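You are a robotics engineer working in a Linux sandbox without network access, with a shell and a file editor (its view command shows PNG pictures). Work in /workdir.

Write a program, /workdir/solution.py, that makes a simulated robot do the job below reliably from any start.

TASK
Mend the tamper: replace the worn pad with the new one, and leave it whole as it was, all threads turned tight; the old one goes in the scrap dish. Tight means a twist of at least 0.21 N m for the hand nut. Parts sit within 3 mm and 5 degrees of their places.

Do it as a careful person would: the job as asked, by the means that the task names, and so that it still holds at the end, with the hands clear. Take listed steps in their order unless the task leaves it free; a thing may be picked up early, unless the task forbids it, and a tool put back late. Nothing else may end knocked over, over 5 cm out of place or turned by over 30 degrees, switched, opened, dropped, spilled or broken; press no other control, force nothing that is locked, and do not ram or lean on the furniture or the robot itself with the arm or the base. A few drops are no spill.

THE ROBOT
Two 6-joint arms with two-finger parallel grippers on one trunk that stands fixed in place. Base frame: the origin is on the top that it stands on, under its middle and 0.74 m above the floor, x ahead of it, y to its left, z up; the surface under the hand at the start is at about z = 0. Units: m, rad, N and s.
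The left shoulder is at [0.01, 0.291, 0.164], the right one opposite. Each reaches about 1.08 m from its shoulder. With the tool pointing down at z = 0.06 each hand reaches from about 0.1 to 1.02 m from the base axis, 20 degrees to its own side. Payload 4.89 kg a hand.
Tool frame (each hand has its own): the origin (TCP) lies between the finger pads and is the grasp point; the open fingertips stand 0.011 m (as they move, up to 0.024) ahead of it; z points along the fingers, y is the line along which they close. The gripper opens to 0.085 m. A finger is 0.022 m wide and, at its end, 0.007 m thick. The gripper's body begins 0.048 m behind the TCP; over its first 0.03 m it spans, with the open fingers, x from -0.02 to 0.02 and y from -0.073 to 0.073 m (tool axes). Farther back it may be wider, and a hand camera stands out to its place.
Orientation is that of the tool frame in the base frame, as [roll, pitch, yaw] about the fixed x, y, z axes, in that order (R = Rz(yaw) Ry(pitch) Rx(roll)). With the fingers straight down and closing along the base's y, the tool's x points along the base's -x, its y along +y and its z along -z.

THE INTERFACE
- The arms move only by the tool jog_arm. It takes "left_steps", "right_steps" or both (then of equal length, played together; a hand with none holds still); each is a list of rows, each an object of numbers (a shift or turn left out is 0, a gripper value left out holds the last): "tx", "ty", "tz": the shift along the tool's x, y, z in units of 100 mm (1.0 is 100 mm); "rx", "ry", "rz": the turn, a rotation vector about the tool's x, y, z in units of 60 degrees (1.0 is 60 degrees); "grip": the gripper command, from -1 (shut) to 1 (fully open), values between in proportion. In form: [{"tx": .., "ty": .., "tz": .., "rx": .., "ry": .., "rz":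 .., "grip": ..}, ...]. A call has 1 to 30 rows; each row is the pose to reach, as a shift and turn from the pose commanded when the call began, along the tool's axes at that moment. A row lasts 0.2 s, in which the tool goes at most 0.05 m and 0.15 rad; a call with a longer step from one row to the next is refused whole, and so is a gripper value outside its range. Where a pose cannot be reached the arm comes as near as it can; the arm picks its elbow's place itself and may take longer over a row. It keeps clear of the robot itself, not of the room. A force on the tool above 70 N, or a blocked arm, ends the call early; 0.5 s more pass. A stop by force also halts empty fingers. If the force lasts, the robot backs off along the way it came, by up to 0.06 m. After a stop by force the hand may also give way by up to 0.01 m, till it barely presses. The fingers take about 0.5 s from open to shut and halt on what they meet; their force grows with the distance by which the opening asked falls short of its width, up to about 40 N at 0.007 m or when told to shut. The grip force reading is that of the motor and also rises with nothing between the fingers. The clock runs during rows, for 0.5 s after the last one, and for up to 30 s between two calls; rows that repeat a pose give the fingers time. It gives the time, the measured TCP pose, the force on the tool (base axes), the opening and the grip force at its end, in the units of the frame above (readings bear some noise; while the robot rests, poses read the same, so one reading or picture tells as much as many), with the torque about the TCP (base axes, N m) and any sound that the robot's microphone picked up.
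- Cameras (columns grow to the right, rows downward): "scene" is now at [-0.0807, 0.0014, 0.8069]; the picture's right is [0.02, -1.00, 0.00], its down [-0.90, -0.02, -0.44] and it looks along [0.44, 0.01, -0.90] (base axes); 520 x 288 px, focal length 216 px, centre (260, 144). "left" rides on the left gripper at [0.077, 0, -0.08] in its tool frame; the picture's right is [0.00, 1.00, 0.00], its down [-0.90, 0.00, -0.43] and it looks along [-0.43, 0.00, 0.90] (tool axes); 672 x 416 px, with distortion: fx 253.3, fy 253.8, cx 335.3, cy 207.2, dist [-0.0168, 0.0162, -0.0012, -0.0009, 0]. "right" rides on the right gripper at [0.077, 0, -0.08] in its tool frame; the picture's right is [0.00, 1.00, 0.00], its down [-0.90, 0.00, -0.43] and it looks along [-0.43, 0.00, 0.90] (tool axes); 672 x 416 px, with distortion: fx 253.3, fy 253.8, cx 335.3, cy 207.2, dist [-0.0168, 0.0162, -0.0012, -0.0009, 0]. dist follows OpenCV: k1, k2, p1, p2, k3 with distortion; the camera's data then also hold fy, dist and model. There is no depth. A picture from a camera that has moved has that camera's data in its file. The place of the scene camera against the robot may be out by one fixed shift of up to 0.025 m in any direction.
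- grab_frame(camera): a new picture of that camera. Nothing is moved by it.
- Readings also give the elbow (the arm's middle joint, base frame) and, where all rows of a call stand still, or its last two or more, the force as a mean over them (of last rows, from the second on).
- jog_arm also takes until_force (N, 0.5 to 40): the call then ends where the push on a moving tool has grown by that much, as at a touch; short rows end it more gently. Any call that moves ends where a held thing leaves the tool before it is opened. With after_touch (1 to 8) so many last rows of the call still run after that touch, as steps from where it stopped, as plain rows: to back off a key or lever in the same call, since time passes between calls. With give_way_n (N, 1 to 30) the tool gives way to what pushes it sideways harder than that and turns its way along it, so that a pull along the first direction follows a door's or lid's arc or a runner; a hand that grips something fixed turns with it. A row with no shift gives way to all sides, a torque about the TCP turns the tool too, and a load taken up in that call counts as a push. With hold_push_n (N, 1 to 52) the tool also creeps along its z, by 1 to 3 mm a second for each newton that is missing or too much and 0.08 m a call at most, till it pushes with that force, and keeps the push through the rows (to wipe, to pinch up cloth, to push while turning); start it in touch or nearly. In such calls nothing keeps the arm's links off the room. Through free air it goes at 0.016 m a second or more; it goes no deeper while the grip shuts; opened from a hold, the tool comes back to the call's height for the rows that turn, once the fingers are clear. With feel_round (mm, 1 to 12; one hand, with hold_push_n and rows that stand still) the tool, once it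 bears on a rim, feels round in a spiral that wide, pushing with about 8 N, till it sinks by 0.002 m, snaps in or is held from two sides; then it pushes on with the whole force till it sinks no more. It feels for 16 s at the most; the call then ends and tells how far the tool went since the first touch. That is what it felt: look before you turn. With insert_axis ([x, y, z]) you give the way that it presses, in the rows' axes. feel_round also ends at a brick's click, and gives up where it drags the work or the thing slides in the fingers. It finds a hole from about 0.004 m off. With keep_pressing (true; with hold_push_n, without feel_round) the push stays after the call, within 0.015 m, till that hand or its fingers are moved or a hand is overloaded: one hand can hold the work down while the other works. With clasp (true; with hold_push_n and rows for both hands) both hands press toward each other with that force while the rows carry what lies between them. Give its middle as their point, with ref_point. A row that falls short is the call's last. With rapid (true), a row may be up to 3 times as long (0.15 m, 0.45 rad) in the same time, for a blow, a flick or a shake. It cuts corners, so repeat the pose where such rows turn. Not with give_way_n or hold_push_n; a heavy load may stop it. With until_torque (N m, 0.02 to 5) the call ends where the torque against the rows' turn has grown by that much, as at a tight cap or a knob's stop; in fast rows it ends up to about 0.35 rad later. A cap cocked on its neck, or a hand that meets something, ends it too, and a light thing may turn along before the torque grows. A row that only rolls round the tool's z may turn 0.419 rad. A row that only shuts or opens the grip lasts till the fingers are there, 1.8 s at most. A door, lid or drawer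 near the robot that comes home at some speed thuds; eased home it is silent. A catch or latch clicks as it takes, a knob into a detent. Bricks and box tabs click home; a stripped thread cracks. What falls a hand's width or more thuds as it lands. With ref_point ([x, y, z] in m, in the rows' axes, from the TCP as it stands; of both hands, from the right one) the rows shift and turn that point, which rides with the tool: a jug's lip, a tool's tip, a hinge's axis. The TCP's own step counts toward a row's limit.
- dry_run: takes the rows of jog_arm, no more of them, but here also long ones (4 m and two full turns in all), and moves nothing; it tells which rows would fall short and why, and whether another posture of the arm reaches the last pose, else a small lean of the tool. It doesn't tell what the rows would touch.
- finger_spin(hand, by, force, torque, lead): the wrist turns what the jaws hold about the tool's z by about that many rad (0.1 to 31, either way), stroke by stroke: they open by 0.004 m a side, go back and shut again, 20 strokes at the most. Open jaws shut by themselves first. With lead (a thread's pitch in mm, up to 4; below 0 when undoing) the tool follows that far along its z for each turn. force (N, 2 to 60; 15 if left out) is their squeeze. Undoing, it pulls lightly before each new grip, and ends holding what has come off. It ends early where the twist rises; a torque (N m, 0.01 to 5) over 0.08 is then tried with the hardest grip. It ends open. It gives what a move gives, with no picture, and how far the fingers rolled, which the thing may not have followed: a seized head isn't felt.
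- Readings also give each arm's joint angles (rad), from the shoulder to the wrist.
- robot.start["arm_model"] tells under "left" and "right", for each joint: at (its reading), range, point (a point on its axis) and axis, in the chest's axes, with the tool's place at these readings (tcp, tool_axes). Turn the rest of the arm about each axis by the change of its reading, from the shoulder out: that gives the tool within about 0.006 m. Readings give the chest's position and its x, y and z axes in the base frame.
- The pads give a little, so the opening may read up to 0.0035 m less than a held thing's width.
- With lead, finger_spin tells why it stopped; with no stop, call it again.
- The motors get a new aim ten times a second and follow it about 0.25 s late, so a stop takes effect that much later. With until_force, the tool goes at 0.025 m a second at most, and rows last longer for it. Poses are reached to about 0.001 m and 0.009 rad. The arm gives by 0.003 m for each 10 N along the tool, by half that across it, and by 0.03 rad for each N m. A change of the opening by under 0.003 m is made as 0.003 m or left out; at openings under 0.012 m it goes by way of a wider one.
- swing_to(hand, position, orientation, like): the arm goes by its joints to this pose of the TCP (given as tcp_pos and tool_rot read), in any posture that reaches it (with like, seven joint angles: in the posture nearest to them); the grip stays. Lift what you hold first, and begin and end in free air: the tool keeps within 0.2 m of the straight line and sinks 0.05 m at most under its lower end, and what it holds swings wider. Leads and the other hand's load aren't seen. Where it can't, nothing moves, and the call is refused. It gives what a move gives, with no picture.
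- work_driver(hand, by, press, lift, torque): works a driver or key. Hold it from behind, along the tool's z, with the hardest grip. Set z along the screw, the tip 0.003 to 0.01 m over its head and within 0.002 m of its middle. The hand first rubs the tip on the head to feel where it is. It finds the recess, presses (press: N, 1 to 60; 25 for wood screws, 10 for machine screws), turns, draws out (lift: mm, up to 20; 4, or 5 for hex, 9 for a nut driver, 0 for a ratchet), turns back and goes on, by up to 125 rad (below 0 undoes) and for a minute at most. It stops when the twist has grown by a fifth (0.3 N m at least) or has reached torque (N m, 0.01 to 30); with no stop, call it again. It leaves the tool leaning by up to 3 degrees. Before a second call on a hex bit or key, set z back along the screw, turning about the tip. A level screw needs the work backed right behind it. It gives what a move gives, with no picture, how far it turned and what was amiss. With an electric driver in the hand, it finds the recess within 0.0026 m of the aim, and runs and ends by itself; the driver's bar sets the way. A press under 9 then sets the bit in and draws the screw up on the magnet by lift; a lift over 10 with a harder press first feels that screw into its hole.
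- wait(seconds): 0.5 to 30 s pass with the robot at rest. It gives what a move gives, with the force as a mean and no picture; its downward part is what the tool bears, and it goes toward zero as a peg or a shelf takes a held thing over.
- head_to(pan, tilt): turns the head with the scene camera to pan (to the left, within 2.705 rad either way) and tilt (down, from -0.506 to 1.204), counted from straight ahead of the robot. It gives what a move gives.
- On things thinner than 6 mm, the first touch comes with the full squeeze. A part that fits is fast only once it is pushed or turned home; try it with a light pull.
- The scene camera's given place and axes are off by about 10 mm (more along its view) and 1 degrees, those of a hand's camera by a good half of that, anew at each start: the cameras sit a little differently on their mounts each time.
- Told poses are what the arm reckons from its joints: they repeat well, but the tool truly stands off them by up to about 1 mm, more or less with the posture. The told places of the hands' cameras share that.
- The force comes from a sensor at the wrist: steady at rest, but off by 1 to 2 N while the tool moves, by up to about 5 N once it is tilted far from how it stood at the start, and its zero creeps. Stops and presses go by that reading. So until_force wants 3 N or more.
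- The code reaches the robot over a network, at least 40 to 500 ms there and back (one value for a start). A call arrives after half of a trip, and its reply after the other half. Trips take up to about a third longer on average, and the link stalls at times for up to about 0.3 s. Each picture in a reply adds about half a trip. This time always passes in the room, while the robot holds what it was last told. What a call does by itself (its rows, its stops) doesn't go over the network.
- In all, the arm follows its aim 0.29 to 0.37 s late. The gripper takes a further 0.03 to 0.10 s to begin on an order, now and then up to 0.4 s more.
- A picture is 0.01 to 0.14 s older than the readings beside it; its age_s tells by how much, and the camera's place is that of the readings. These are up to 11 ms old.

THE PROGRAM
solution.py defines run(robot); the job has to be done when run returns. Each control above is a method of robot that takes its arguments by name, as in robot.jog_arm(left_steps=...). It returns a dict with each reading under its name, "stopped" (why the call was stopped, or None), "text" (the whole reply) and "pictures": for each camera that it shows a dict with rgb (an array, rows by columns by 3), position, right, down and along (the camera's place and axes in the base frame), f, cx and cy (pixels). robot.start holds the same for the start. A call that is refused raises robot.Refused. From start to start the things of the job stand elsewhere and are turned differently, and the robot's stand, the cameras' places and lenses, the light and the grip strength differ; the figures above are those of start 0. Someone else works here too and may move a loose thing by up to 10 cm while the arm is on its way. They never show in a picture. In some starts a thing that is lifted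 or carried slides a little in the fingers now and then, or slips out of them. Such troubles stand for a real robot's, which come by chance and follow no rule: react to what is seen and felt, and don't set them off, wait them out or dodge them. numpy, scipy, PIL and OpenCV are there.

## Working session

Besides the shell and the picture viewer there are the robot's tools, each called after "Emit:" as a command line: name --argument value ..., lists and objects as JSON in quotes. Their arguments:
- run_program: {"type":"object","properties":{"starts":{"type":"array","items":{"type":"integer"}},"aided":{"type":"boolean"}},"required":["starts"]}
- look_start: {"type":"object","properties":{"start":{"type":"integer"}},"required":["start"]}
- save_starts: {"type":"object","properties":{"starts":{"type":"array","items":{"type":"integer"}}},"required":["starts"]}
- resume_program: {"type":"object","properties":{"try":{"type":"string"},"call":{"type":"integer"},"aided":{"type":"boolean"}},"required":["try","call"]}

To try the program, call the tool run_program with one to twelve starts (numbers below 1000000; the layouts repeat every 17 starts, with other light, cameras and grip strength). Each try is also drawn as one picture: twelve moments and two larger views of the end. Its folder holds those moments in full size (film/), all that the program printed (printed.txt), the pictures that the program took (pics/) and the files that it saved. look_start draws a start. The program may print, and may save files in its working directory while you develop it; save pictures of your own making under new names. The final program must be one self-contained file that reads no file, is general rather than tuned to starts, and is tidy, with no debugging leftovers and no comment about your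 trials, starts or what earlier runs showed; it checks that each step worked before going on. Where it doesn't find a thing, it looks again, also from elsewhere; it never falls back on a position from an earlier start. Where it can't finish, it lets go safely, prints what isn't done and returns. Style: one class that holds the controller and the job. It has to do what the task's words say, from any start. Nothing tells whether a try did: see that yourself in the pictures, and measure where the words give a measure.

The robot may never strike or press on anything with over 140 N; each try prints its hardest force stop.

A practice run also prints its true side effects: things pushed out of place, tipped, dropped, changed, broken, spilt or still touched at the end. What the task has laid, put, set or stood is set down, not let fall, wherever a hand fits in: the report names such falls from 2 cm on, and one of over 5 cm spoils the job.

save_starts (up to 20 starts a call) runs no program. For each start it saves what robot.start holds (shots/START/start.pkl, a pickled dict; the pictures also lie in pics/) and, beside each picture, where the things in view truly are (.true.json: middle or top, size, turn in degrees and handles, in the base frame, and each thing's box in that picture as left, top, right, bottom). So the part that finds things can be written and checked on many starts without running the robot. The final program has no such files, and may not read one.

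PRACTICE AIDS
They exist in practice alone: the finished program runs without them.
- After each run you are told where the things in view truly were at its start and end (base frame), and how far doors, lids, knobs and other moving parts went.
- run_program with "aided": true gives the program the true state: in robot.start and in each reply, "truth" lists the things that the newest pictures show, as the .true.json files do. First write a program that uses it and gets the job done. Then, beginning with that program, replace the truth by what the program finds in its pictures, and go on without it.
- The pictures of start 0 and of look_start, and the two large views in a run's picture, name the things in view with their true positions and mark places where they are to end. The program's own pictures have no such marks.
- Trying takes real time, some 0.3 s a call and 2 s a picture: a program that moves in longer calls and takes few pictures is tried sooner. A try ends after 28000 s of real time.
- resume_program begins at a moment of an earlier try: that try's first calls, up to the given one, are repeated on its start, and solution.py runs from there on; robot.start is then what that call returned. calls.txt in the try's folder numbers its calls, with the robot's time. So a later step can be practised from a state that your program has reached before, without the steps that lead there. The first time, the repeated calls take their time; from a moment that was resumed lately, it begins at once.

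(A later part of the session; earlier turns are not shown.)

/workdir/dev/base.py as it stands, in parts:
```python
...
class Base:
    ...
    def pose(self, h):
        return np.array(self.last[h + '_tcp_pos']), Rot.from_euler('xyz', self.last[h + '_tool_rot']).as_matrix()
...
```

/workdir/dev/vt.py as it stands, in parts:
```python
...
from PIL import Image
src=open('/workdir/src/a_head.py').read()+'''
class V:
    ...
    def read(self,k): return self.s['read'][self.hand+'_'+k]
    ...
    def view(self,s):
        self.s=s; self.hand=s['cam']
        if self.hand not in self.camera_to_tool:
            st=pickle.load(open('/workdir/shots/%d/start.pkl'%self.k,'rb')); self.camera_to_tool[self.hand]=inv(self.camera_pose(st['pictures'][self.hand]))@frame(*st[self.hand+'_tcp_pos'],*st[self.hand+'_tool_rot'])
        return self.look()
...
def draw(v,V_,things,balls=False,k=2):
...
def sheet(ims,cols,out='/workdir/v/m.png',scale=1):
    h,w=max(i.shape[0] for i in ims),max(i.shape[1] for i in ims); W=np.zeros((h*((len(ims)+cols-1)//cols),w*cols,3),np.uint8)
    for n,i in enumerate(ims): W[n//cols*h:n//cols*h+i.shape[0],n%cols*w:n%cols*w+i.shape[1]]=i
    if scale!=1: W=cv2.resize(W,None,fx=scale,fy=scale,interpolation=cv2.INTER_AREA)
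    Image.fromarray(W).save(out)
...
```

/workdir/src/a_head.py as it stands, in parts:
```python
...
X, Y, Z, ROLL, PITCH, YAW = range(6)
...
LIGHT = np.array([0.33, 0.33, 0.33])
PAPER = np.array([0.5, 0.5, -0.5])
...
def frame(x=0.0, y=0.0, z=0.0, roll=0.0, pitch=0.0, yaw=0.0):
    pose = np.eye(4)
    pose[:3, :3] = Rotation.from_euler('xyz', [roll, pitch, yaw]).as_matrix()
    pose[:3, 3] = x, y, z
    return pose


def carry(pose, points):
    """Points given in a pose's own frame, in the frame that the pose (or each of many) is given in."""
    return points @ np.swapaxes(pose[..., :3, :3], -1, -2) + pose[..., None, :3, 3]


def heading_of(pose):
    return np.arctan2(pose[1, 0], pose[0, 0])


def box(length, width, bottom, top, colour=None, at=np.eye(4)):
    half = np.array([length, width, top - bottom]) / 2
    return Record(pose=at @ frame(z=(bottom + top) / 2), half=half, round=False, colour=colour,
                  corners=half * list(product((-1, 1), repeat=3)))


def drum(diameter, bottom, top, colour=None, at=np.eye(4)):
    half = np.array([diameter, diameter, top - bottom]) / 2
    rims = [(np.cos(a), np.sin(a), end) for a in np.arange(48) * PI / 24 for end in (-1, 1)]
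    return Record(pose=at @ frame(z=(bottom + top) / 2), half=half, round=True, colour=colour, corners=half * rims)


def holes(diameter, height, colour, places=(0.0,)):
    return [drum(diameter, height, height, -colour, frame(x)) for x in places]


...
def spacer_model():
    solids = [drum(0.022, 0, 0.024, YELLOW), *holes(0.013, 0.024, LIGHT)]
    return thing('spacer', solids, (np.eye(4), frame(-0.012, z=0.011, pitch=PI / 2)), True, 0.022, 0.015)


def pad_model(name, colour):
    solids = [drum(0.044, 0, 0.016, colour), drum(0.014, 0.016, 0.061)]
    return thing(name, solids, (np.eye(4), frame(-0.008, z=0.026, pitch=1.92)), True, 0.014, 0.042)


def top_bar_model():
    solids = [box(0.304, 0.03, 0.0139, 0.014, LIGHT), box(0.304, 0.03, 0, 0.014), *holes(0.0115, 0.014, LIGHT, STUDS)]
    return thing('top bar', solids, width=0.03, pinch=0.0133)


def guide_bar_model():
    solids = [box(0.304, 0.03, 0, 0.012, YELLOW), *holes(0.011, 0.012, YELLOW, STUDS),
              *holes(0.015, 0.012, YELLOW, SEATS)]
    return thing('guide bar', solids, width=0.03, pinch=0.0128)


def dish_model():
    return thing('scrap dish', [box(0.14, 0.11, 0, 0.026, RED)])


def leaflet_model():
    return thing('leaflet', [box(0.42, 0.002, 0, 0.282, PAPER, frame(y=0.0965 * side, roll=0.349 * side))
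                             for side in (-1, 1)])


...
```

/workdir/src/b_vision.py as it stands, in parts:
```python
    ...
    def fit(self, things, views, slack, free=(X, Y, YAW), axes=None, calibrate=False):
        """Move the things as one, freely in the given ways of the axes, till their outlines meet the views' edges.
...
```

View /workdir/v/m.png

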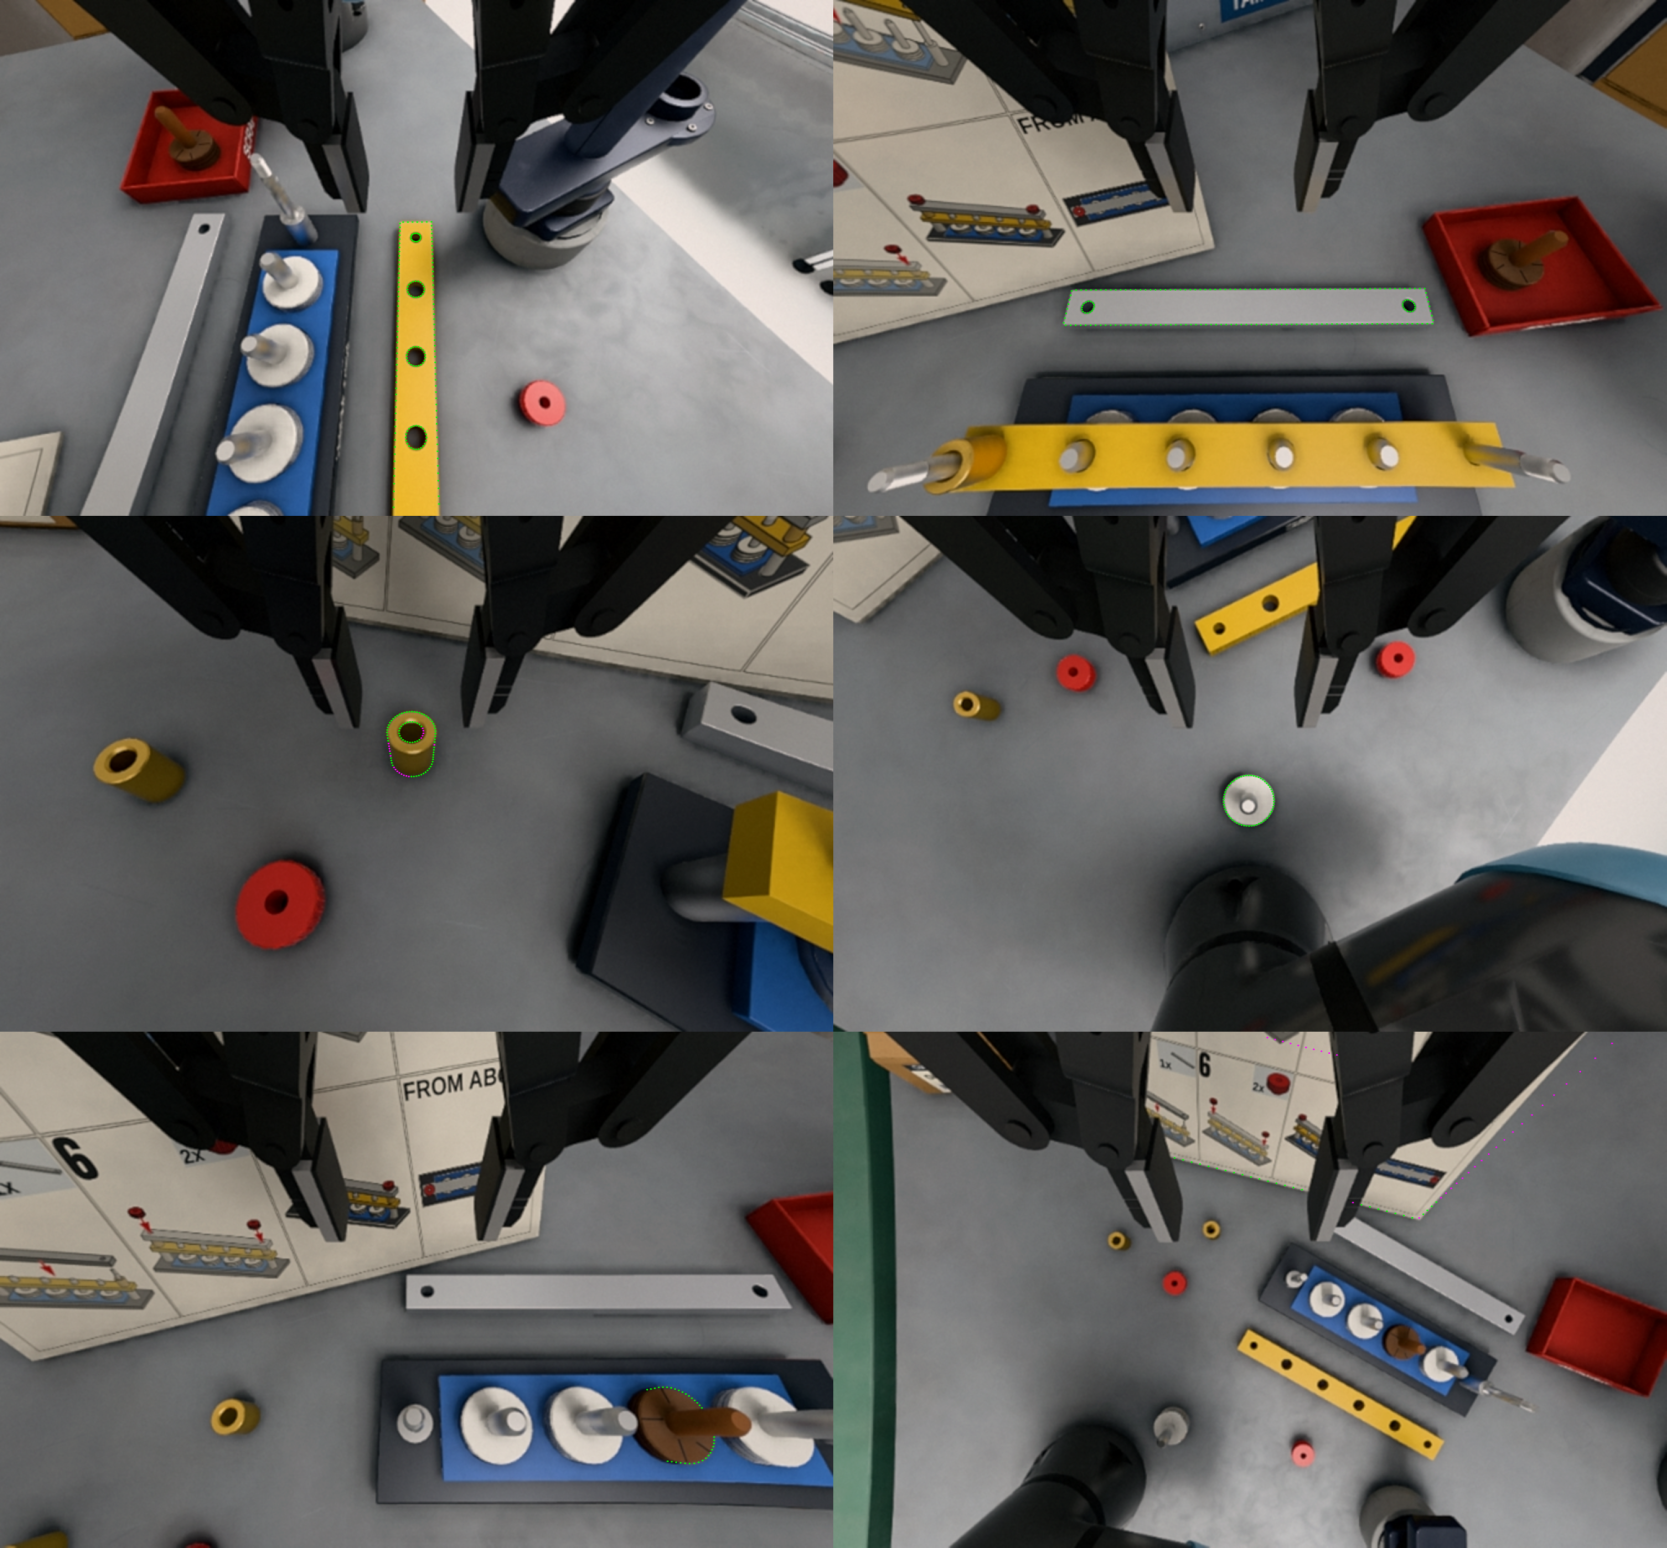

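```bash
cd /workdir; python3 - <<'E'
a=open('src/a_head.py').read()
a=a.replace("holes(0.013, 0.024, LIGHT)","holes(0.011, 0.024, LIGHT)").replace("drum(0.044, 0, 0.016, colour), drum(0.014, 0.016, 0.061)","drum(0.044, 0, 0.0187, colour), drum(0.014, 0.0187, 0.061)")
a=a.replace("holes(0.0115, 0.014","holes(0.0104, 0.014").replace("holes(0.011, 0.012","holes(0.0092, 0.012").replace("box(0.14, 0.11, 0, 0.026","box(0.139, 0.1095, 0, 0.026")
a=a.replace("""[box(0.42, 0.002, 0, 0.282, PAPER, frame(y=0.0965 * side, roll=0.349 * side))
                             for side in (-1, 1)]""","""[box(0.42, 0.002, 0, 0.282, colour, frame(y=0.0965 * side, roll=0.349 * side))
                             for side, colour in ((-1, PAPER), (1, None))]""")
open('src/a_head.py','w').write(a)
E
cat > dev/t6.py <<'E'
exec(open('/workdir/dev/vt.py').read())
S=pickle.load(open('/workdir/runs/008_start0/shots.pkl','rb'))
v=V(0); v.view(S[25]); v.mount['left'][:]=frame(-.0024,.0009,.0004,*np.radians([.3,.19,.21]))
M={'top bar':top_bar_model,'guide bar':guide_bar_model,'spacer':spacer_model,'hand nut':nut_model,'nut':nut_model,'pad':lambda:pad_model('pad',LIGHT)}
ims=[]; rng=np.random.default_rng(0)
for i,s in enumerate(S):
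    w=s['tag'].split(' ',1)
    if s['cam']!='left' or w[0] not in('lift','hover','grip') or w[1] not in M: continue
    t=M[w[1]](); view=v.view(s); name='hand nut' if 'nut' in w[1] else w[1]
    tr=sorted([x for x in s['truth'] if x['name']==name],key=lambda x:norm(x['centre']-view.tool[:3,3]))[0]
    h=max(q.pose[2,3]+q.half[2] for q in t.solids)
    p0=frame(tr['centre'][0]-.0004,tr['centre'][1]-.0010,tr['centre'][2]-h/2,yaw=heading_of(view.tool)); g=inv(view.tool)@p0; g[1,3]=0; p0=view.tool@g
    v.things=[t]; o=[]
    for d in (np.eye(4),frame(.004,0,.003,pitch=.08),frame(-.005,0,.004,pitch=-.12)):
        t.pose=view.tool@d@g; q=v.fit([t],[view],.008,(X,Z,PITCH),view.tool)
        c=carry(inv(view.tool)@t.pose,np.array([[0,0,h/2]]))[0]-carry(g,np.array([[0,0,h/2]]))[0]; r=Rotation.from_matrix((inv(view.tool)@t.pose@inv(g))[:3,:3]).as_rotvec()[1]
        o.append('q%.2f x%5.1f z%5.1f p%5.1f'%(q,c[0]*1e3,c[2]*1e3,np.degrees(r)))
        if len(o)==1 and i in(44,68,52,75,37,38): ims.append(draw(view,v,[t])[:600,372:972])
    print(i,s['tag'].ljust(16),' | '.join(o))
sheet(ims,3,scale=.8)
E
python3 dev/t6.py
```

```text
3 grip top bar     q0.48 x  0.1 z  2.7 p -1.6 | q0.49 x  7.0 z  2.9 p -1.7 | q0.49 x -7.1 z  2.5 p -1.7
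4 lift top bar     q0.56 x  0.1 z  3.3 p -1.2 | q0.55 x  6.7 z  3.5 p -1.2 | q0.55 x -1.1 z  3.3 p -1.2
8 grip spacer      q0.22 x 14.4 z-12.0 p 16.9 | q0.23 x 12.4 z  1.2 p-21.4 | q0.31 x -9.4 z  7.8 p -9.8
9 lift spacer      q0.73 x -1.7 z  1.8 p -2.2 | q0.73 x -1.7 z  1.8 p -2.2 | q0.73 x -1.7 z  1.8 p -2.2
13 grip spacer      q0.28 x  2.6 z -2.2 p  0.6 | q0.33 x  4.0 z 11.9 p 38.2 | q0.35 x -8.6 z  7.2 p-11.0
14 lift spacer      q0.77 x -3.0 z  1.9 p -3.4 | q0.76 x -3.0 z  1.9 p -3.3 | q0.77 x -3.0 z  2.0 p -3.3
19 grip guide bar   q0.44 x -0.8 z  1.9 p -1.3 | q0.44 x -0.8 z  1.9 p -1.3 | q0.36 x -1.5 z -5.4 p -2.9
20 lift guide bar   q0.56 x  0.1 z  0.7 p -0.5 | q0.56 x  0.1 z  0.7 p -0.5 | q0.56 x  0.1 z  0.7 p -0.5
36 grip pad         q0.62 x -2.5 z  1.0 p  1.6 | q0.62 x -2.5 z  1.0 p  1.6 | q0.65 x  0.4 z  3.8 p-12.2
37 lift pad         q0.52 x -3.1 z  4.5 p  2.4 | q0.56 x -2.7 z  1.8 p  4.0 | q0.73 x  5.5 z 12.9 p-34.7
38 hover pad        q0.65 x -1.0 z  0.9 p  1.2 | q0.65 x -1.0 z  0.9 p  1.2 | q0.70 x  1.8 z  3.6 p-12.3
43 grip guide bar   q0.56 x -0.2 z -0.1 p -0.1 | q0.56 x -0.2 z -0.1 p -0.1 | q0.56 x -0.2 z -0.1 p -0.1
44 lift guide bar   q0.50 x  0.4 z  0.1 p -0.4 | q0.50 x  0.4 z  0.1 p -0.4 | q0.49 x  0.4 z  0.1 p -0.4
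45 hover guide bar  q0.52 x  0.5 z  0.2 p -0.4 | q0.52 x  0.5 z  0.2 p -0.4 | q0.52 x  0.5 z  0.2 p -0.4
51 grip spacer      q0.83 x -1.6 z  1.5 p -2.7 | q0.83 x -1.6 z  1.5 p -2.7 | q0.83 x -1.6 z  1.5 p -2.7
52 lift spacer      q0.78 x -2.7 z  2.4 p -2.5 | q0.77 x -2.8 z  2.4 p -2.5 | q0.78 x -2.7 z  2.4 p -2.5
53 hover spacer     q0.77 x -2.6 z  2.9 p -2.1 | q0.77 x -2.6 z  2.9 p -2.1 | q0.77 x -2.6 z  2.9 p -2.0
59 grip spacer      q0.00 x -0.0 z  0.0 p  0.0 | q0.00 x  5.4 z  5.1 p  4.6 | q0.00 x -6.7 z  0.7 p -6.9
60 lift spacer      q0.00 x  0.0 z  0.0 p  0.0 | q0.00 x 18.3 z  4.5 p  4.6 | q0.00 x-26.2 z -0.4 p -6.9
61 hover spacer     q0.19 x 19.5 z-32.2 p-13.2 | q0.18 x 18.8 z-30.4 p-12.8 | q0.14 x  7.8 z -5.8 p  3.8
67 grip top bar     q0.51 x  0.0 z  2.6 p -0.6 | q0.50 x  4.8 z  2.7 p -0.6 | q0.50 x -5.2 z  2.6 p -0.6
68 lift top bar     q0.42 x  1.0 z -1.7 p  2.6 | q0.43 x  3.8 z -1.8 p  2.7 | q0.43 x -1.5 z -1.6 p  2.6
69 hover top bar    q0.49 x  0.1 z  2.9 p -0.3 | q0.49 x  5.9 z  3.0 p -0.3 | q0.49 x -5.7 z  2.9 p -0.4
74 grip hand nut    q0.67 x -0.5 z  0.8 p -0.9 | q0.67 x -0.6 z  1.0 p -1.3 | q0.68 x -0.5 z  0.8 p -0.9
75 lift hand nut    q0.71 x -2.1 z  2.4 p -1.4 | q0.71 x -2.0 z  2.3 p -1.3 | q0.72 x -2.1 z  2.4 p -1.4
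76 hover nut        q0.70 x -0.8 z -0.1 p  1.0 | q0.72 x -0.7 z -0.2 p  1.1 | q0.73 x -0.7 z -0.2 p  1.1
85 grip hand nut    q0.75 x -1.3 z  1.3 p -1.7 | q0.76 x -1.3 z  1.2 p -1.5 | q0.75 x -1.2 z  1.1 p -1.5
86 lift hand nut    q0.71 x -1.8 z  1.9 p -3.5 | q0.72 x -1.8 z  1.8 p -3.4 | q0.74 x -1.8 z  1.8 p -3.3
87 hover nut        q0.80 x -1.8 z  0.5 p -0.1 | q0.79 x -1.7 z  0.5 p -0.0 | q0.80 x -1.8 z  0.5 p -0.0
```

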